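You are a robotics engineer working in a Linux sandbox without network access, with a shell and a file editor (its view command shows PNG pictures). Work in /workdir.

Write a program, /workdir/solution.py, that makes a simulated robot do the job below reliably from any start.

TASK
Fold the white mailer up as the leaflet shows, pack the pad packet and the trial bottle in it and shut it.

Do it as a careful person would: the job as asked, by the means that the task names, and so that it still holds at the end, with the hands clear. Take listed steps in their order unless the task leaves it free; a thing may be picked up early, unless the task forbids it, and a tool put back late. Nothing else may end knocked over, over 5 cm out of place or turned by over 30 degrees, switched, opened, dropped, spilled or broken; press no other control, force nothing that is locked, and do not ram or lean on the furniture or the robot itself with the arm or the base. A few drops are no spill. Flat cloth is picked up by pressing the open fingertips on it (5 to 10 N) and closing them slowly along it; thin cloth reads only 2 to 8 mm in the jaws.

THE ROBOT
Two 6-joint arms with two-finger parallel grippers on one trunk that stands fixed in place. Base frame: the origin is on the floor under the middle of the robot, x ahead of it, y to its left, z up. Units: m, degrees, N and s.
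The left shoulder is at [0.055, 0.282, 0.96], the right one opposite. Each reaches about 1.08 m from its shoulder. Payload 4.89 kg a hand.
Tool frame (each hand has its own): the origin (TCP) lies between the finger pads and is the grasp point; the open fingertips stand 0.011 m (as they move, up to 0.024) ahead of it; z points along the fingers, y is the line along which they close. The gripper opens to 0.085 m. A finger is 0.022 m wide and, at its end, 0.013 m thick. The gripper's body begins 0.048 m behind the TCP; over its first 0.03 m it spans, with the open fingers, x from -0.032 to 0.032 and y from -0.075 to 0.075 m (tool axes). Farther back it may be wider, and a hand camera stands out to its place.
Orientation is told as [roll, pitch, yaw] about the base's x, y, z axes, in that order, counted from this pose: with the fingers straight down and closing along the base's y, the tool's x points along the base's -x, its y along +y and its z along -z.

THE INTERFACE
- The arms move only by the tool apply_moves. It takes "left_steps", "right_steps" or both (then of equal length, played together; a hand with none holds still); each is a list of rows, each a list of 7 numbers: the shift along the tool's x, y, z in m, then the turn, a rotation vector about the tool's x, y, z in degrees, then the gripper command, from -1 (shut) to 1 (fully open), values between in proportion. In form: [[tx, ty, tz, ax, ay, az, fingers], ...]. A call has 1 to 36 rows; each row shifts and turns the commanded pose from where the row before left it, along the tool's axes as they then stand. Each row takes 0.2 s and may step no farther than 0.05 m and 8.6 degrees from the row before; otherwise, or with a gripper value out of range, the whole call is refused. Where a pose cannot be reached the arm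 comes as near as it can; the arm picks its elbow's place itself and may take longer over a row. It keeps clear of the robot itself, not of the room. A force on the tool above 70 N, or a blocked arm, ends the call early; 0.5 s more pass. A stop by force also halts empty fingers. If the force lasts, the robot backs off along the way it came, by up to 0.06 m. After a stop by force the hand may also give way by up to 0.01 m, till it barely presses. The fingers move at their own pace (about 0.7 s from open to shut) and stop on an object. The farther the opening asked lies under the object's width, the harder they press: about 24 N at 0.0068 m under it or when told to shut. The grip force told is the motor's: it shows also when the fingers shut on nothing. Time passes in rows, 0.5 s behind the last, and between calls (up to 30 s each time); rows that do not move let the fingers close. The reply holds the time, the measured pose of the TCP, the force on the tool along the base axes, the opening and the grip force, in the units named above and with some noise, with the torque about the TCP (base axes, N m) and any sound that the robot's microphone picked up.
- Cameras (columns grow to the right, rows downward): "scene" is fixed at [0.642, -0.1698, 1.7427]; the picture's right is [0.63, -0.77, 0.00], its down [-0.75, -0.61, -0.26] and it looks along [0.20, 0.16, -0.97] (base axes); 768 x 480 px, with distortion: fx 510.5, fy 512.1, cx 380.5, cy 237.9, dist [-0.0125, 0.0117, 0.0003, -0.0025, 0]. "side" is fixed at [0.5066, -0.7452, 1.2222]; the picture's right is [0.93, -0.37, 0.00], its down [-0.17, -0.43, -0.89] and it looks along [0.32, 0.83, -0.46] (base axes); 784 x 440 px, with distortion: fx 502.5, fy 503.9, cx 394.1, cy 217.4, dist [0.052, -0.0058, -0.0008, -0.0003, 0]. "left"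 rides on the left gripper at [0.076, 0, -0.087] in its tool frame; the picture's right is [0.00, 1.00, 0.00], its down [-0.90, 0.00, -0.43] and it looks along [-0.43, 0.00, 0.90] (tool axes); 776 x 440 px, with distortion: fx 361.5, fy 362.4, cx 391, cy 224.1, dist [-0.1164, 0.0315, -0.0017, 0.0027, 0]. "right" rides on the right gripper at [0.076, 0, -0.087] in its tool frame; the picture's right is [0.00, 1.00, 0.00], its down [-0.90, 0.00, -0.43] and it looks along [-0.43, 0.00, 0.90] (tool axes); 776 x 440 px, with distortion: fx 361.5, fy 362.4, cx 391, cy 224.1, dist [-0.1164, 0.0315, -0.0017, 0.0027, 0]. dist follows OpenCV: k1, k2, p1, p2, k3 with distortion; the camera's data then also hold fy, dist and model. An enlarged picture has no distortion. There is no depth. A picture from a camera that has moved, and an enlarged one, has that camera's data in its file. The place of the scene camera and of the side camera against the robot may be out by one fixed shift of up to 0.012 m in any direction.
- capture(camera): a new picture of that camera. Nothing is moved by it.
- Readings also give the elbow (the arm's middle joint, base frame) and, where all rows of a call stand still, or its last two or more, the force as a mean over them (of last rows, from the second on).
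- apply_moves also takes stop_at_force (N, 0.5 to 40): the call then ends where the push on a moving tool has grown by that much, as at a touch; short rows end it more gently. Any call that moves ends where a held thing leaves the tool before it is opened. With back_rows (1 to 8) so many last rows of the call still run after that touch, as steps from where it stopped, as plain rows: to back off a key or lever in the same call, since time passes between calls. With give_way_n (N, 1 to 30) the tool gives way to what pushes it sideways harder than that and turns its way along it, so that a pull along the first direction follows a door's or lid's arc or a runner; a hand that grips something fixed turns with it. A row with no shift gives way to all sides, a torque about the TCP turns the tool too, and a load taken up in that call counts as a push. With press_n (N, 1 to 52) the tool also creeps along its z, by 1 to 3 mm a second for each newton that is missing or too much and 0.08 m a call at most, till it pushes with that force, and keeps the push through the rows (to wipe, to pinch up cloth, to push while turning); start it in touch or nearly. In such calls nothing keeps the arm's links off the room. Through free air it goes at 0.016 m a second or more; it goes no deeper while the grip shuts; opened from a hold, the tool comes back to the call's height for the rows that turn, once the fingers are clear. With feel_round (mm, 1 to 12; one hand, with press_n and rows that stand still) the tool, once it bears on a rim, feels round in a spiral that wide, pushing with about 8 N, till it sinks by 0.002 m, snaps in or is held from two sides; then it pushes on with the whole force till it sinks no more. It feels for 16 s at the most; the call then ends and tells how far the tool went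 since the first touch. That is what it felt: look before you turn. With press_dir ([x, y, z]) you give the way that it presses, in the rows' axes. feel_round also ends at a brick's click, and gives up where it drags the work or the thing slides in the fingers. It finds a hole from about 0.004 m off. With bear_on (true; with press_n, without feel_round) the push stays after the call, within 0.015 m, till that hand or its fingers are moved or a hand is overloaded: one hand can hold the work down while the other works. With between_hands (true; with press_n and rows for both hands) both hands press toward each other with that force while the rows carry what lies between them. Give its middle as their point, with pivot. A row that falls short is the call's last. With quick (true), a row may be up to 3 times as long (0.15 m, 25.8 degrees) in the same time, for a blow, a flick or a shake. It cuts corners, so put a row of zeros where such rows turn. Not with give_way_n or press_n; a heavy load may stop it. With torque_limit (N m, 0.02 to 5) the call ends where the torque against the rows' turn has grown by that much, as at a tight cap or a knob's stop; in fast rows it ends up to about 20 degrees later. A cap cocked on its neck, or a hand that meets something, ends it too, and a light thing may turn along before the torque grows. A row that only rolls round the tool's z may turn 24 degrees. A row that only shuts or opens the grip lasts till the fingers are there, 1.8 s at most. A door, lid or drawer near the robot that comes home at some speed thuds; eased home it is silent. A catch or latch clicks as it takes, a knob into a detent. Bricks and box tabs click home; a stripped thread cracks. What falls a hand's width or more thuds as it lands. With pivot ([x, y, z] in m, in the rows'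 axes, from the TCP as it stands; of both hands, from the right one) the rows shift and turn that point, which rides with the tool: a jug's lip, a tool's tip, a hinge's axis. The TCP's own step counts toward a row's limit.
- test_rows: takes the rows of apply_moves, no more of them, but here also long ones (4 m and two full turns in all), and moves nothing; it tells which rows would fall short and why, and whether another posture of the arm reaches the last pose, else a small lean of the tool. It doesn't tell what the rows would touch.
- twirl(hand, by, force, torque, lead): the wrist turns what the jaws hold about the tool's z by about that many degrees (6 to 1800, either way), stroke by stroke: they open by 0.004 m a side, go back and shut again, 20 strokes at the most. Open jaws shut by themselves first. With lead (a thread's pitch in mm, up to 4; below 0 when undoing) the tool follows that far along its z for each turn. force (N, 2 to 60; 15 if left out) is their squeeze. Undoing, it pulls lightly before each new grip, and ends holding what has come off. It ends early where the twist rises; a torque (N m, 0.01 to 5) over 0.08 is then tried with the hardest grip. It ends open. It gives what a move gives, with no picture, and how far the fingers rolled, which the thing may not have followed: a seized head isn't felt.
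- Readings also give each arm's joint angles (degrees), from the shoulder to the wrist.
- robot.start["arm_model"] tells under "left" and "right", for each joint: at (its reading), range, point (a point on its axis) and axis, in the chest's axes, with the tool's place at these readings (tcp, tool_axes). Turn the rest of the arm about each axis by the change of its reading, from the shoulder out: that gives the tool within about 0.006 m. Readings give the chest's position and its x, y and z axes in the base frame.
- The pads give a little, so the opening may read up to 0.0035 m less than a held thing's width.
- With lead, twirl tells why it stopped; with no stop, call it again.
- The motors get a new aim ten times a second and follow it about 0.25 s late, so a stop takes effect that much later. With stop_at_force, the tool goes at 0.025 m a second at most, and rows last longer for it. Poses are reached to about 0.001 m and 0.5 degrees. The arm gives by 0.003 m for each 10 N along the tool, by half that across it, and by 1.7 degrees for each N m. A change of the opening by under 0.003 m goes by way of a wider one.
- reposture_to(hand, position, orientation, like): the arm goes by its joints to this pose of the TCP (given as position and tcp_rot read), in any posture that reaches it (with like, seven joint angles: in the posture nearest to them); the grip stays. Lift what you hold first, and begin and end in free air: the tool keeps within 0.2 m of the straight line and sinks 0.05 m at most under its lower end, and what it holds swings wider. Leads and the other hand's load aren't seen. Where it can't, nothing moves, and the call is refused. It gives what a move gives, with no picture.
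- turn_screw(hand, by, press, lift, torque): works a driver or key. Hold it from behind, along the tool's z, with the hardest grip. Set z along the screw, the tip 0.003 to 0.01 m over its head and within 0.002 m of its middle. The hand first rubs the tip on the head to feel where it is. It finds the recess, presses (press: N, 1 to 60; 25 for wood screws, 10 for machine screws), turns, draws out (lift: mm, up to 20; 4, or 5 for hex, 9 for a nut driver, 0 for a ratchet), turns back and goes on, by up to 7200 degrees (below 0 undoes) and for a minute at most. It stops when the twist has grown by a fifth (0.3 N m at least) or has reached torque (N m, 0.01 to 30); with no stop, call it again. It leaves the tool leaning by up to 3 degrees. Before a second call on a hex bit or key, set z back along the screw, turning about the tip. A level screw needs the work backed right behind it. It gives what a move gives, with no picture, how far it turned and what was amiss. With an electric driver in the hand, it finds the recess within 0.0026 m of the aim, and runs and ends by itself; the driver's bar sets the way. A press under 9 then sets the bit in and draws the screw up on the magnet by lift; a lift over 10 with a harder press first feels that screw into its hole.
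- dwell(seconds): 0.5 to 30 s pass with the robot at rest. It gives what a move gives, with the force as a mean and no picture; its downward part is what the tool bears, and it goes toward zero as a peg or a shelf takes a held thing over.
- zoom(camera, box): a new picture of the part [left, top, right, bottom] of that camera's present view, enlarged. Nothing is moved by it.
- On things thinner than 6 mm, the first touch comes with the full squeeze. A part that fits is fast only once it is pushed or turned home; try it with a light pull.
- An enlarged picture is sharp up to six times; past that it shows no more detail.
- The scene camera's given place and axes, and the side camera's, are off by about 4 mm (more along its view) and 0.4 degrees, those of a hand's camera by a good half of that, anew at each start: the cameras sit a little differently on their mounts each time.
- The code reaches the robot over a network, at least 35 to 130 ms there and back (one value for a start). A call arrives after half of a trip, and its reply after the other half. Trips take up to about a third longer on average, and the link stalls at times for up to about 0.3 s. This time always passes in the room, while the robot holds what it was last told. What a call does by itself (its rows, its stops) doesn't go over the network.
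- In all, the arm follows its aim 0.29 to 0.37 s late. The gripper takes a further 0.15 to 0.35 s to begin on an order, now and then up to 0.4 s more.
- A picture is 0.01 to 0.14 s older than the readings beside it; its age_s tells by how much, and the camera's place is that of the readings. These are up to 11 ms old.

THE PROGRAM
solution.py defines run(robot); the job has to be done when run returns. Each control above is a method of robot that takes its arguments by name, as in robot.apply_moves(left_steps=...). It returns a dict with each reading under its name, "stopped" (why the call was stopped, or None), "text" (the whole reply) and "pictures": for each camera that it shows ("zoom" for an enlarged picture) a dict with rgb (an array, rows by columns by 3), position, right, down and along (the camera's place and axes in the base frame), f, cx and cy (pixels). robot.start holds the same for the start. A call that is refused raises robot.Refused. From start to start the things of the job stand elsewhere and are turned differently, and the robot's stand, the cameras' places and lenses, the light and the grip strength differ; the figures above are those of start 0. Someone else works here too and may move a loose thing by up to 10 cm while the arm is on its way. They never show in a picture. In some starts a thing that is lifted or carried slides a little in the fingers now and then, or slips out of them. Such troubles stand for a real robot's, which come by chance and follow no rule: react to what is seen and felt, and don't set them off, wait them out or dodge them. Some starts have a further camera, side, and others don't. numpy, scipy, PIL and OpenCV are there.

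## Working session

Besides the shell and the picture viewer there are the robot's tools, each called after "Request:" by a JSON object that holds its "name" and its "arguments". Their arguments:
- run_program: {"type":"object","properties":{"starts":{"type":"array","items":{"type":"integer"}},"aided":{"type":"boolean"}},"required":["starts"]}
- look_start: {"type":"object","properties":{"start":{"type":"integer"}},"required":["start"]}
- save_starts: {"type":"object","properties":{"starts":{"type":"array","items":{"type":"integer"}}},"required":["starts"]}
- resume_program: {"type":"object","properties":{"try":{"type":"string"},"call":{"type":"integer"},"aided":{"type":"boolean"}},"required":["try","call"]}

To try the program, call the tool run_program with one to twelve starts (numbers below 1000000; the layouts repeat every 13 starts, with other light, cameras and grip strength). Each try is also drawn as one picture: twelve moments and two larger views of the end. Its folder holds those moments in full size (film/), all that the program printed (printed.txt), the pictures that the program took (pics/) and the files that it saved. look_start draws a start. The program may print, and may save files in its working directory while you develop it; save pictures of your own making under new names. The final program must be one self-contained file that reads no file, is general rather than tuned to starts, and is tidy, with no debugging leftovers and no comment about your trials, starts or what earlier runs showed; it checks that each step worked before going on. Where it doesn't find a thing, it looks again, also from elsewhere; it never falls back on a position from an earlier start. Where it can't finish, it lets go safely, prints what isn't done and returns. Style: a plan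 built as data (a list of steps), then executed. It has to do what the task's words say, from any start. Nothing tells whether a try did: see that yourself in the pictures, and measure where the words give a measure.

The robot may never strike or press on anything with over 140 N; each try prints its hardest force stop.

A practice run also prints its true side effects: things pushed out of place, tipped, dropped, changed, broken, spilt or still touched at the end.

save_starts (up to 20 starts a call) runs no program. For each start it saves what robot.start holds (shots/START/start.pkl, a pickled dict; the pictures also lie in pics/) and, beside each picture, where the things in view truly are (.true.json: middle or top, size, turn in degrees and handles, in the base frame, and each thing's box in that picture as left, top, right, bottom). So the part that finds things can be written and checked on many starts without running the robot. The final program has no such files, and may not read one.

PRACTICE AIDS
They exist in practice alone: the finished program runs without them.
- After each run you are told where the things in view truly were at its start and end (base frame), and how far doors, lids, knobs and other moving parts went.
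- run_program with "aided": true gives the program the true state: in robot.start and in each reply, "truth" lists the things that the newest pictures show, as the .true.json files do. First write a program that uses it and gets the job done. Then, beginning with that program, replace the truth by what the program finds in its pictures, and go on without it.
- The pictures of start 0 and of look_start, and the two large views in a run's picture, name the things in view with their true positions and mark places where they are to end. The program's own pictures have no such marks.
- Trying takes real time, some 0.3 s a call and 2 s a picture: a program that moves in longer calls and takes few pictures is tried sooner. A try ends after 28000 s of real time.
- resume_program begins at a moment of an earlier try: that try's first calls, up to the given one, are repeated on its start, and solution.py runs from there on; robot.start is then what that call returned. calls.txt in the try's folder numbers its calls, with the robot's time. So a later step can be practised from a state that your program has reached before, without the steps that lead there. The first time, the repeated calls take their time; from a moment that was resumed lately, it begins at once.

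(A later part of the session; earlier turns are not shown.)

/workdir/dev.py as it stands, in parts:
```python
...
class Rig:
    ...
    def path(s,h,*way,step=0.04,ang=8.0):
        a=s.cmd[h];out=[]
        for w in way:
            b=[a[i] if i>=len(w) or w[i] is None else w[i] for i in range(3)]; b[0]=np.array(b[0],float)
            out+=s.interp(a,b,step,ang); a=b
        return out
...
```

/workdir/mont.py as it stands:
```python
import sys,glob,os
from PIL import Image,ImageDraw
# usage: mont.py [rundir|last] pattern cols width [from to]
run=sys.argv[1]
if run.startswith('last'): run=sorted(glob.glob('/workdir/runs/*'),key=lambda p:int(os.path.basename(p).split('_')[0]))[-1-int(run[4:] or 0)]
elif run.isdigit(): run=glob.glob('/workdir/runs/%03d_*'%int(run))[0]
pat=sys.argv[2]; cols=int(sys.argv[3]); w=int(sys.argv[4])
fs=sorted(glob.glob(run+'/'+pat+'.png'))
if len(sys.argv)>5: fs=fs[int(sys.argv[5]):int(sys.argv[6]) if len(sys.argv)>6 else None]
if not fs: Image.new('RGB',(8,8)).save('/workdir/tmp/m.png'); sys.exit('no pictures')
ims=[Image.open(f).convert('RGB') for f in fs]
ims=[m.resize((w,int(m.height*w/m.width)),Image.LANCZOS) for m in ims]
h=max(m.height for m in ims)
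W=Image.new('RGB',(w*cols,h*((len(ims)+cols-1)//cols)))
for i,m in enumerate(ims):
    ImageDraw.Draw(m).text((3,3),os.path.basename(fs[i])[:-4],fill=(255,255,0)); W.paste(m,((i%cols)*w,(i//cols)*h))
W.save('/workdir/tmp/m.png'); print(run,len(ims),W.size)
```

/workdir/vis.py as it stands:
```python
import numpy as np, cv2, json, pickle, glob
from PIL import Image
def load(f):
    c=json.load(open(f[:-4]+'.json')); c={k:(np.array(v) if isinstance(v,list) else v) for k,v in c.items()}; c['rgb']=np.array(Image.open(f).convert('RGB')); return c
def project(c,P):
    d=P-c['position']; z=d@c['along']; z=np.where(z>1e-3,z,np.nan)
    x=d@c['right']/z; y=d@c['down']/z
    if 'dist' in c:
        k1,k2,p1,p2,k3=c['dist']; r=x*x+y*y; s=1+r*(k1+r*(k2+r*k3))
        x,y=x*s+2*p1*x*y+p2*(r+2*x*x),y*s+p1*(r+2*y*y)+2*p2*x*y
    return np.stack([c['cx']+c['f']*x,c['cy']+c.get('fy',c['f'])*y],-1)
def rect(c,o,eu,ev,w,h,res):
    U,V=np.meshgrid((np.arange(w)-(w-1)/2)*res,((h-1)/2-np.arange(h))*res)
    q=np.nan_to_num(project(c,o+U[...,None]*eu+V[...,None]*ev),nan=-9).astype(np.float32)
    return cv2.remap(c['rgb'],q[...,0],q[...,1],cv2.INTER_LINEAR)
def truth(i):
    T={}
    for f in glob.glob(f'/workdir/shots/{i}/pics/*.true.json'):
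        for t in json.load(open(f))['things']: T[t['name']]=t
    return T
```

View /workdir/tmp/m.png

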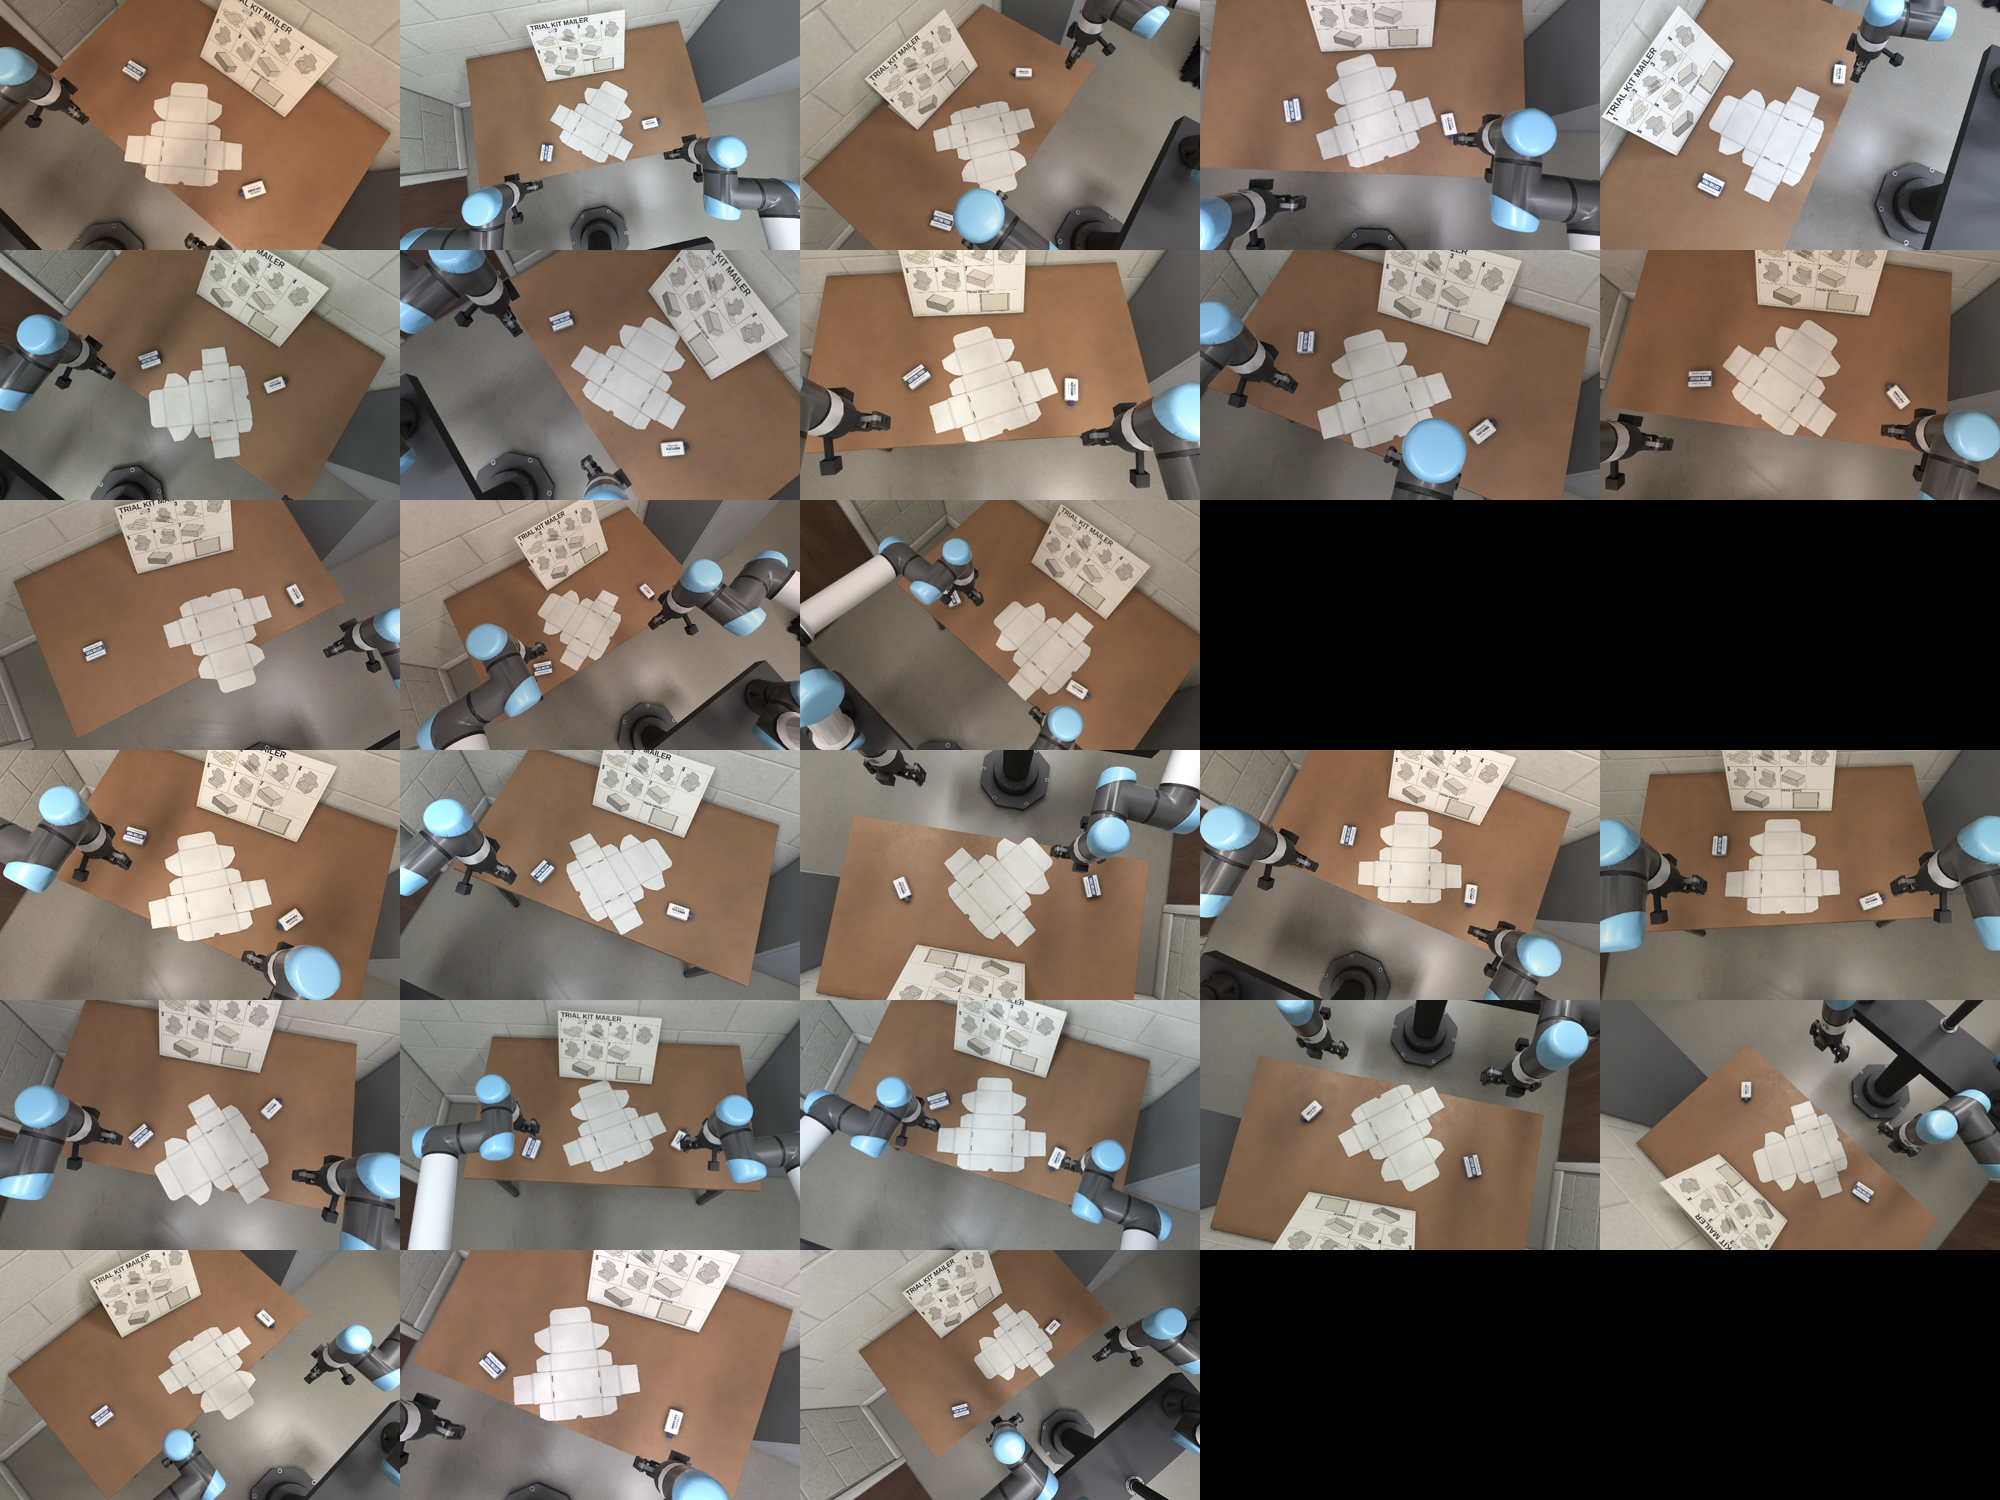

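```bash
cd /workdir && python3 - <<'E'
import pickle,numpy as np
st=pickle.load(open('shots/15/start.pkl','rb'))
for k,v in st.items():
    if k=='pictures':
        for c,d in v.items(): print(c,{a:(b.shape if a=='rgb' else b) for a,b in d.items()})
    else: print(k,':',str(v)[:300])
for i in range(0,33,2):
    st=pickle.load(open(f'shots/{i}/start.pkl','rb')); print(i,[(st[h+'_position'],st[h+'_tcp_rot'],st[h+'_width']) for h in('left','right')], st['pictures']['scene']['position'],st['pictures']['left']['f'])
E
nproc; python3 mont.py 33 'pics/*' 3 600 0 9
```

```text
stopped : None
text : t: 0.0
left_position: [0.6731, 0.22, 0.9994]
left_tcp_rot: [0.0, 0.0, 0.0]
left_ft_force: [-0.3, 0.8, 0.3]
left_ft_torque: [0.01, 0.0, 0.0]
left_width: 0.0852
left_grasp_force: 0.1
left_joint angles: [6.1, 21.5, 0.0, 85.4, 106.9, 90.0, 6.1]
left_elbow: [0.2123, 0.3969, 1.3532]
right_position: [0.544
t : 0.0
left_position : [0.6731, 0.22, 0.9994]
left_tcp_rot : [0.0, 0.0, 0.0]
left_ft_force : [-0.3, 0.8, 0.3]
left_ft_torque : [0.01, 0.0, 0.0]
left_width : 0.0852
left_grasp_force : 0.1
left_joint angles : [6.1, 21.5, 0.0, 85.4, 106.9, 90.0, 6.1]
left_elbow : [0.2123, 0.3969, 1.3532]
right_position : [0.544, -0.2965, 1.075]
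right_tcp_rot : [0.0, 0.0, 0.0]
right_ft_force : [0.1, -0.7, -0.1]
right_ft_torque : [-0.01, -0.01, 0.01]
right_width : 0.0851
right_grasp_force : 0.1
right_joint angles : [-1.2, -0.7, 0.0, 100.6, 100.0, 90.0, -1.2]
right_elbow : [0.0563, -0.41, 1.3845]
chest position : [0.0001, -0.0002, 0.96]
chest axes : [[1.0, 0.0, 0.0], [0.0, 1.0, 0.0], [0.0, 0.0, 1.0]]
scene {'position': array([0.8314, 0.0146, 1.8267]), 'right': array([-0.1597,  0.9872,  0.    ]), 'down': array([ 0.9843,  0.1592, -0.0759]), 'along': array([-0.075 , -0.0121, -0.9971]), 'f': 529.8, 'cx': 380.5, 'cy': 237.9, 'fy': 531.4, 'dist': array([-0.0125,  0.0117,  0.0003, -0.0025,  0.    ]), 'model': 'radial', 'age_s': 0.015, 'rgb': (480, 768, 3)}
right {'position': array([ 0.4683, -0.2967,  1.1622]), 'right': array([9.0e-04, 1.0e+00, 1.2e-03]), 'down': array([ 0.9023, -0.0014,  0.4311]), 'along': array([ 4.311e-01,  7.000e-04, -9.023e-01]), 'f': 361.5, 'cx': 391.0, 'cy': 224.1, 'fy': 362.4, 'dist': array([-0.1164,  0.0315, -0.0017,  0.0027,  0.    ]), 'model': 'radial', 'age_s': 0.042, 'rgb': (440, 776, 3)}
left {'position': array([0.5981, 0.2211, 1.0861]), 'right': array([1.e-03, 1.e+00, 8.e-04]), 'down': array([ 0.9023, -0.0012,  0.4311]), 'along': array([ 4.311e-01,  3.000e-04, -9.023e-01]), 'f': 361.5, 'cx': 391.0, 'cy': 224.1, 'fy': 362.4, 'dist': array([-0.1164,  0.0315, -0.0017,  0.0027,  0.    ]), 'model': 'radial', 'age_s': 0.019, 'rgb': (440, 776, 3)}
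side {'position': array([ 0.1859, -0.6106,  1.2568]), 'right': array([ 0.7389, -0.6738,  0.    ]), 'down': array([-0.3164, -0.347 , -0.8829]), 'along': array([ 0.5949,  0.6524, -0.4696]), 'f': 586.6, 'cx': 394.1, 'cy': 217.4, 'fy': 588.3, 'dist': array([ 0.052 , -0.0058, -0.0008, -0.0003,  0.    ]), 'model': 'radial', 'age_s': 0.033, 'rgb': (440, 784, 3)}
arm_model : {'left': {'at': [6.06, 21.49, 0.0, 85.43, 106.92, 90.0, 6.06], 'range': [[-170.0, 170.0], [-95.0, 112.0], [0.0, 0.0], [2.0, 164.0], [-66.0, 273.0], [-170.0, 170.0], [-175.0, 175.0]], 'point': [[0.06, 0.42, 0.0], [0.0454, 0.2828, 0.0], [0.0454, 0.2828, 0.0], [0.2141, 0.3966, 0.3954], [0.587, 0.357, 0
0 [([0.601, 0.2647, 0.9812], [0.0, 0.0, 0.0], 0.0853), ([0.5502, -0.2906, 0.9836], [0.0, 0.0, 0.0], 0.0853)] [ 0.642  -0.1698  1.7427] 361.5
2 [([0.5744, 0.2686, 1.0802], [0.0, 0.0, 0.0], 0.0853), ([0.6435, -0.3257, 1.0541], [0.0, 0.0, 0.0], 0.0851)] [0.5372 0.258  1.7636] 361.5
4 [([0.3577, 0.6528, 1.0366], [0.0, 0.0, 0.0], 0.0849), ([0.5951, -0.1324, 1.0469], [0.0, 0.0, 0.0], 0.0847)] [0.5939 0.3416 1.9339] 361.5
6 [([0.5784, 0.3734, 1.0777], [0.0, 0.0, 0.0], 0.0853), ([0.551, -0.1034, 1.0743], [0.1, 0.0, -0.1], 0.0853)] [ 0.6111 -0.0034  1.7813] 361.5
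8 [([0.6287, 0.1734, 0.9968], [0.0, 0.0, 0.0], 0.0853), ([0.5549, -0.2329, 1.0598], [0.0, 0.0, 0.0], 0.0852)] [ 0.4796 -0.2074  1.7197] 361.5
10 [([0.4154, 0.5879, 1.1318], [0.0, 0.0, 0.0], 0.0853), ([0.5656, -0.3379, 1.0758], [0.0, 0.0, 0.0], 0.0853)] [0.6342 0.1156 2.0326] 361.5
12 [([0.6822, 0.2974, 1.0255], [0.0, 0.0, 0.0], 0.0854), ([0.5264, -0.1924, 1.0406], [0.0, 0.0, -0.1], 0.0852)] [ 0.3961 -0.1201  2.0861] 361.5
14 [([0.5433, 0.1383, 1.0776], [0.0, 0.0, 0.0], 0.0854), ([0.3764, -0.6643, 0.9815], [0.0, 0.0, 0.0], 0.0852)] [ 0.3611 -0.236   1.833 ] 361.5
16 [([0.6209, 0.2434, 1.0784], [0.0, 0.0, 0.0], 0.0852), ([0.6326, -0.3596, 0.9807], [0.0, 0.0, 0.0], 0.0852)] [ 0.6119 -0.0819  1.7434] 361.5
18 [([0.7029, 0.2763, 1.013], [0.0, 0.0, 0.0], 0.0852), ([0.7034, -0.3213, 0.9982], [0.0, 0.0, 0.0], 0.085)] [ 0.6113 -0.0191  1.7288] 361.5
20 [([0.6495, 0.1972, 1.0234], [0.0, 0.0, 0.0], 0.0854), ([0.6694, -0.3385, 0.9878], [0.0, 0.0, 0.0], 0.0852)] [ 0.4397 -0.1337  2.0468] 361.5
22 [([0.6095, 0.1216, 0.9738], [0.0, 0.0, -0.1], 0.0852), ([0.5627, -0.2506, 1.0724], [0.0, 0.0, 0.0], 0.0852)] [ 0.9047 -0.0422  1.7979] 361.5
24 [([0.5103, 0.232, 1.0742], [0.0, 0.0, -0.1], 0.0851), ([0.5977, -0.2855, 1.0476], [0.0, 0.0, -0.1], 0.0852)] [ 0.6336 -0.107   1.7898] 361.5
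26 [([0.6323, 0.2803, 1.0418], [0.0, 0.0, 0.0], 0.0851), ([0.6787, -0.3298, 1.0007], [0.0, 0.0, 0.0], 0.0852)] [ 0.5394 -0.109   1.7302] 361.5
28 [([0.5402, 0.275, 1.047], [0.0, 0.0, 0.0], 0.0851), ([0.6075, -0.2578, 1.0035], [0.0, 0.0, 0.0], 0.0852)] [ 0.8234 -0.1044  1.8205] 361.5
30 [([0.5392, 0.3409, 1.0788], [0.0, 0.0, 0.0], 0.0852), ([0.6071, -0.1362, 1.0569], [0.0, 0.0, 0.0], 0.0853)] [0.6007 0.2154 1.7564] 361.5
32 [([0.6468, 0.3077, 1.0214], [0.0, 0.0, 0.0], 0.0852), ([0.5469, -0.1228, 1.0266], [0.0, 0.0, -0.1], 0.0852)] [ 0.5188 -0.1206  1.7342] 361.5
2
/workdir/runs/033_start4 9 (1800, 1020)
```

View /workdir/tmp/m.png

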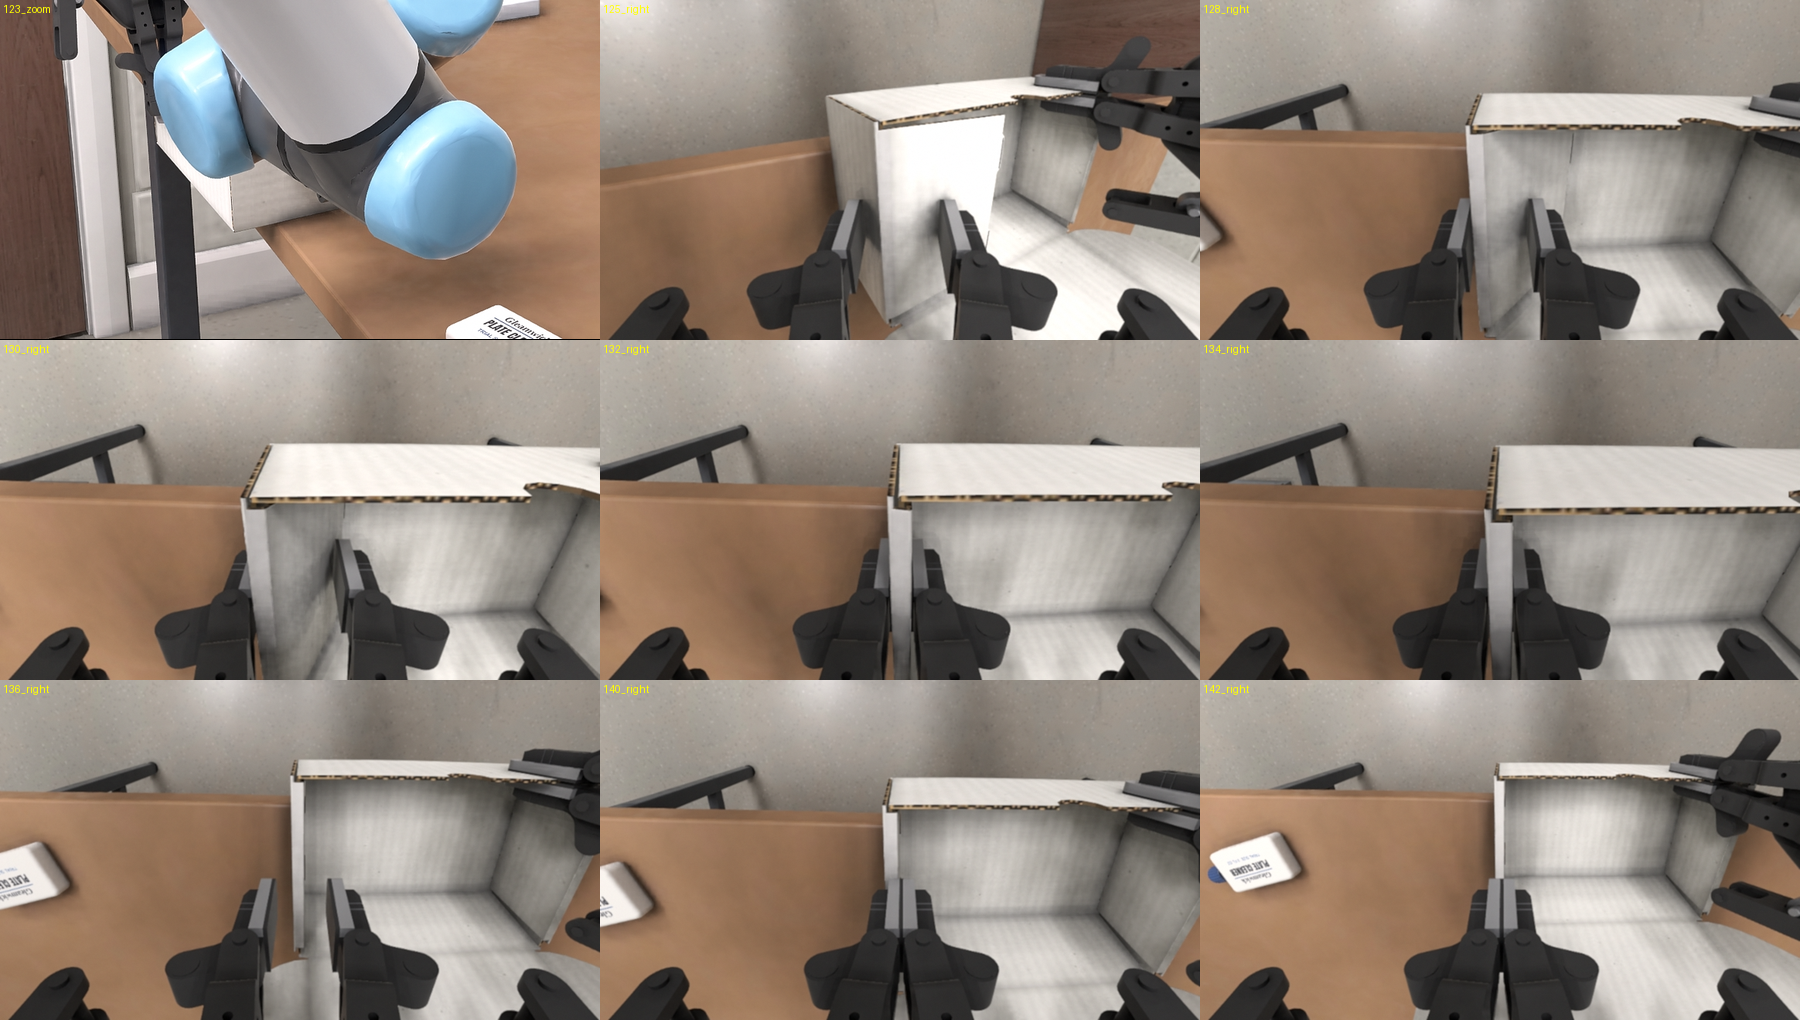

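```bash
cd /workdir && cat > tmp/col.py <<'E'
import sys; sys.path.insert(0,'/workdir')
from vis import *
for i in range(33):
    T=truth(i); m=T['white mailer']; st=pickle.load(open(f'shots/{i}/start.pkl','rb')); out=[]
    for cam in('scene','left','right'):
        c=st['pictures'][cam]; o=np.array(m['centre']); a=np.radians(m['yaw']); eu=np.array([np.cos(a),np.sin(a),0]); ev=np.array([-np.sin(a),np.cos(a),0])
        im=rect(c,o+0.08*ev,eu,ev,70,170,0.002).reshape(-1,3).astype(float); im=im[im[:,2]>90]
        tb=rect(c,np.array([0.9,0,0.74]),np.array([0,-1,0]),np.array([1,0,0]),450,160,0.002).reshape(-1,3).astype(float); tb=tb[tb.sum(1)>100]
        w=lambda x:(x[:,0]-x[:,2])/(x[:,0]+x[:,2]+20)
        if len(im)<2000: continue
        wc=np.median(w(im)); t=tb[w(tb)>wc+0.1]
        out.append('%s card %.2f B%3d tab %s B%s'%(cam[0],wc,np.median(im[:,2]),np.round(np.percentile(w(t),[3,50]),2),np.percentile(t[:,2],[50,97]).astype(int)))
    print(i,' | '.join(out))
E
python3 tmp/col.py
```

```text
0 s card 0.11 B171 tab [0.3  0.33] B[68 81] | l card 0.20 B149 tab [0.36 0.42] B[55 64] | r card 0.04 B216 tab [0.22 0.27] B[92 98]
1 s card -0.01 B224 tab [0.18 0.21] B[ 88 103] | l card 0.01 B223 tab [0.2  0.24] B[80 93] | r card 0.01 B247 tab [0.17 0.23] B[104 111]
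2 s card 0.04 B195 tab [0.24 0.27] B[70 80] | l card 0.01 B224 tab [0.21 0.25] B[80 90] | r card 0.05 B196 tab [0.24 0.28] B[69 78]
3 s card 0.01 B219 tab [0.19 0.22] B[83 93] | l card 0.00 B251 tab [0.17 0.24] B[ 92 109] | r card -0.01 B177 tab [0.18 0.21] B[67 76]
4 s card -0.02 B239 tab [0.17 0.19] B[ 99 112] | l card 0.00 B255 tab [0.14 0.2 ] B[138 147] | r card 0.02 B211 tab [0.2  0.25] B[81 89]
5 s card 0.01 B189 tab [0.2  0.22] B[68 82] | l card 0.01 B179 tab [0.2  0.23] B[59 70] | r card 0.03 B193 tab [0.22 0.25] B[70 79]
6 s card 0.00 B194 tab [0.19 0.22] B[77 91] | l card -0.00 B223 tab [0.18 0.23] B[84 92] | r card 0.01 B236 tab [0.19 0.25] B[90 97]
7 s card 0.05 B207 tab [0.26 0.28] B[83 93] | l card 0.05 B211 tab [0.18 0.3 ] B[83 95] | r card 0.09 B198 tab [0.21 0.34] B[80 88]
8 s card 0.02 B171 tab [0.22 0.25] B[65 75] | l card 0.02 B188 tab [0.19 0.25] B[68 82] | r card 0.03 B198 tab [0.22 0.26] B[78 87]
9 s card 0.08 B171 tab [0.28 0.3 ] B[64 74] | l card 0.07 B189 tab [0.27 0.31] B[68 76] | r card 0.03 B197 tab [0.24 0.27] B[73 82]
10 s card 0.04 B186 tab [0.22 0.25] B[78 90] | l card 0.04 B230 tab [0.2  0.29] B[100 109] | r card 0.04 B224 tab [0.23 0.28] B[ 91 100]
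11 s card 0.07 B172 tab [0.25 0.29] B[68 75] | l card 0.04 B168 tab [0.25 0.27] B[62 70] | r card -0.03 B217 tab [0.16 0.21] B[86 93]
12 s card 0.07 B174 tab [0.26 0.29] B[65 73] | l card 0.04 B203 tab [0.24 0.27] B[75 83] | r card 0.06 B188 tab [0.26 0.3 ] B[70 76]
13 s card 0.05 B217 tab [0.26 0.28] B[75 86] | l card 0.07 B198 tab [0.27 0.3 ] B[67 77] | r card 0.03 B238 tab [0.15 0.29] B[85 96]
14 s card 0.00 B221 tab [0.2  0.23] B[81 92] | l card 0.01 B237 tab [0.2  0.24] B[81 99]
15 s card 0.02 B201 tab [0.2  0.24] B[ 82 100] | l card 0.04 B170 tab [0.23 0.27] B[62 69] | r card 0.03 B241 tab [0.23 0.28] B[ 90 101]
16 s card 0.04 B213 tab [0.24 0.27] B[80 92] | l card 0.02 B244 tab [0.14 0.28] B[ 91 104] | r card 0.04 B233 tab [0.16 0.28] B[91 99]
17 s card 0.05 B188 tab [0.26 0.28] B[67 74] | l card 0.04 B202 tab [0.26 0.28] B[71 77] | r card 0.02 B192 tab [0.22 0.26] B[68 76]
18 s card 0.02 B212 tab [0.21 0.23] B[76 92] | l card 0.02 B187 tab [0.21 0.25] B[61 76] | r card -0.01 B223 tab [0.19 0.22] B[86 98]
19 s card -0.00 B195 tab [0.16 0.22] B[73 82] | l card 0.05 B208 tab [0.26 0.28] B[78 86] | r card 0.04 B211 tab [0.24 0.27] B[79 87]
20 s card -0.02 B221 tab [0.16 0.21] B[79 89] | l card 0.01 B199 tab [0.19 0.24] B[66 76] | r card 0.02 B191 tab [0.22 0.25] B[67 73]
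21 s card 0.02 B199 tab [0.19 0.23] B[79 93] | l card 0.04 B198 tab [0.24 0.27] B[71 82] | r card 0.04 B194 tab [0.23 0.27] B[78 84]
22 s card 0.04 B193 tab [0.2  0.24] B[78 98] | l card 0.02 B220 tab [0.2  0.25] B[87 99] | r card -0.01 B237 tab [0.17 0.23] B[ 94 106]
23 s card 0.04 B201 tab [0.23 0.25] B[ 83 100] | l card 0.05 B194 tab [0.24 0.28] B[73 87] | r card 0.04 B194 tab [0.22 0.27] B[78 94]
24 s card 0.01 B231 tab [0.2  0.22] B[ 91 106] | l card -0.02 B255 tab [0.15 0.2 ] B[ 99 114] | r card 0.01 B214 tab [0.21 0.24] B[81 91]
25 s card 0.02 B200 tab [0.21 0.24] B[69 80] | l card 0.00 B207 tab [0.2  0.23] B[73 82] | r card 0.01 B245 tab [0.19 0.24] B[88 98]
26 s card 0.02 B224 tab [0.22 0.25] B[84 93] | l card 0.01 B232 tab [0.22 0.25] B[84 94] | r card 0.04 B206 tab [0.23 0.27] B[74 81]
27 s card 0.02 B211 tab [0.22 0.25] B[83 96] | l card 0.03 B205 tab [0.21 0.27] B[81 92] | r card 0.03 B202 tab [0.22 0.26] B[81 88]
28 s card -0.04 B241 tab [0.14 0.18] B[ 99 119] | l card 0.01 B147 tab [0.21 0.25] B[50 57] | r card 0.02 B205 tab [0.21 0.26] B[85 95]
29 s card 0.04 B194 tab [0.22 0.25] B[77 92] | l card 0.02 B193 tab [0.22 0.25] B[68 82] | r card 0.01 B187 tab [0.21 0.24] B[75 81]
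30 s card 0.02 B190 tab [0.21 0.23] B[71 80] | l card -0.01 B250 tab [0.18 0.22] B[ 97 106] | r card 0.01 B236 tab [0.2  0.24] B[89 99]
31 s card 0.01 B203 tab [0.19 0.22] B[77 92] | l card -0.02 B229 tab [0.18 0.21] B[83 94] | r card -0.02 B217 tab [0.18 0.21] B[78 92]
32 s card 0.08 B177 tab [0.28 0.31] B[71 78] | l card 0.02 B242 tab [0.14 0.3 ] B[ 90 106] | r card 0.00 B254 tab [0.12 0.26] B[108 116]
```

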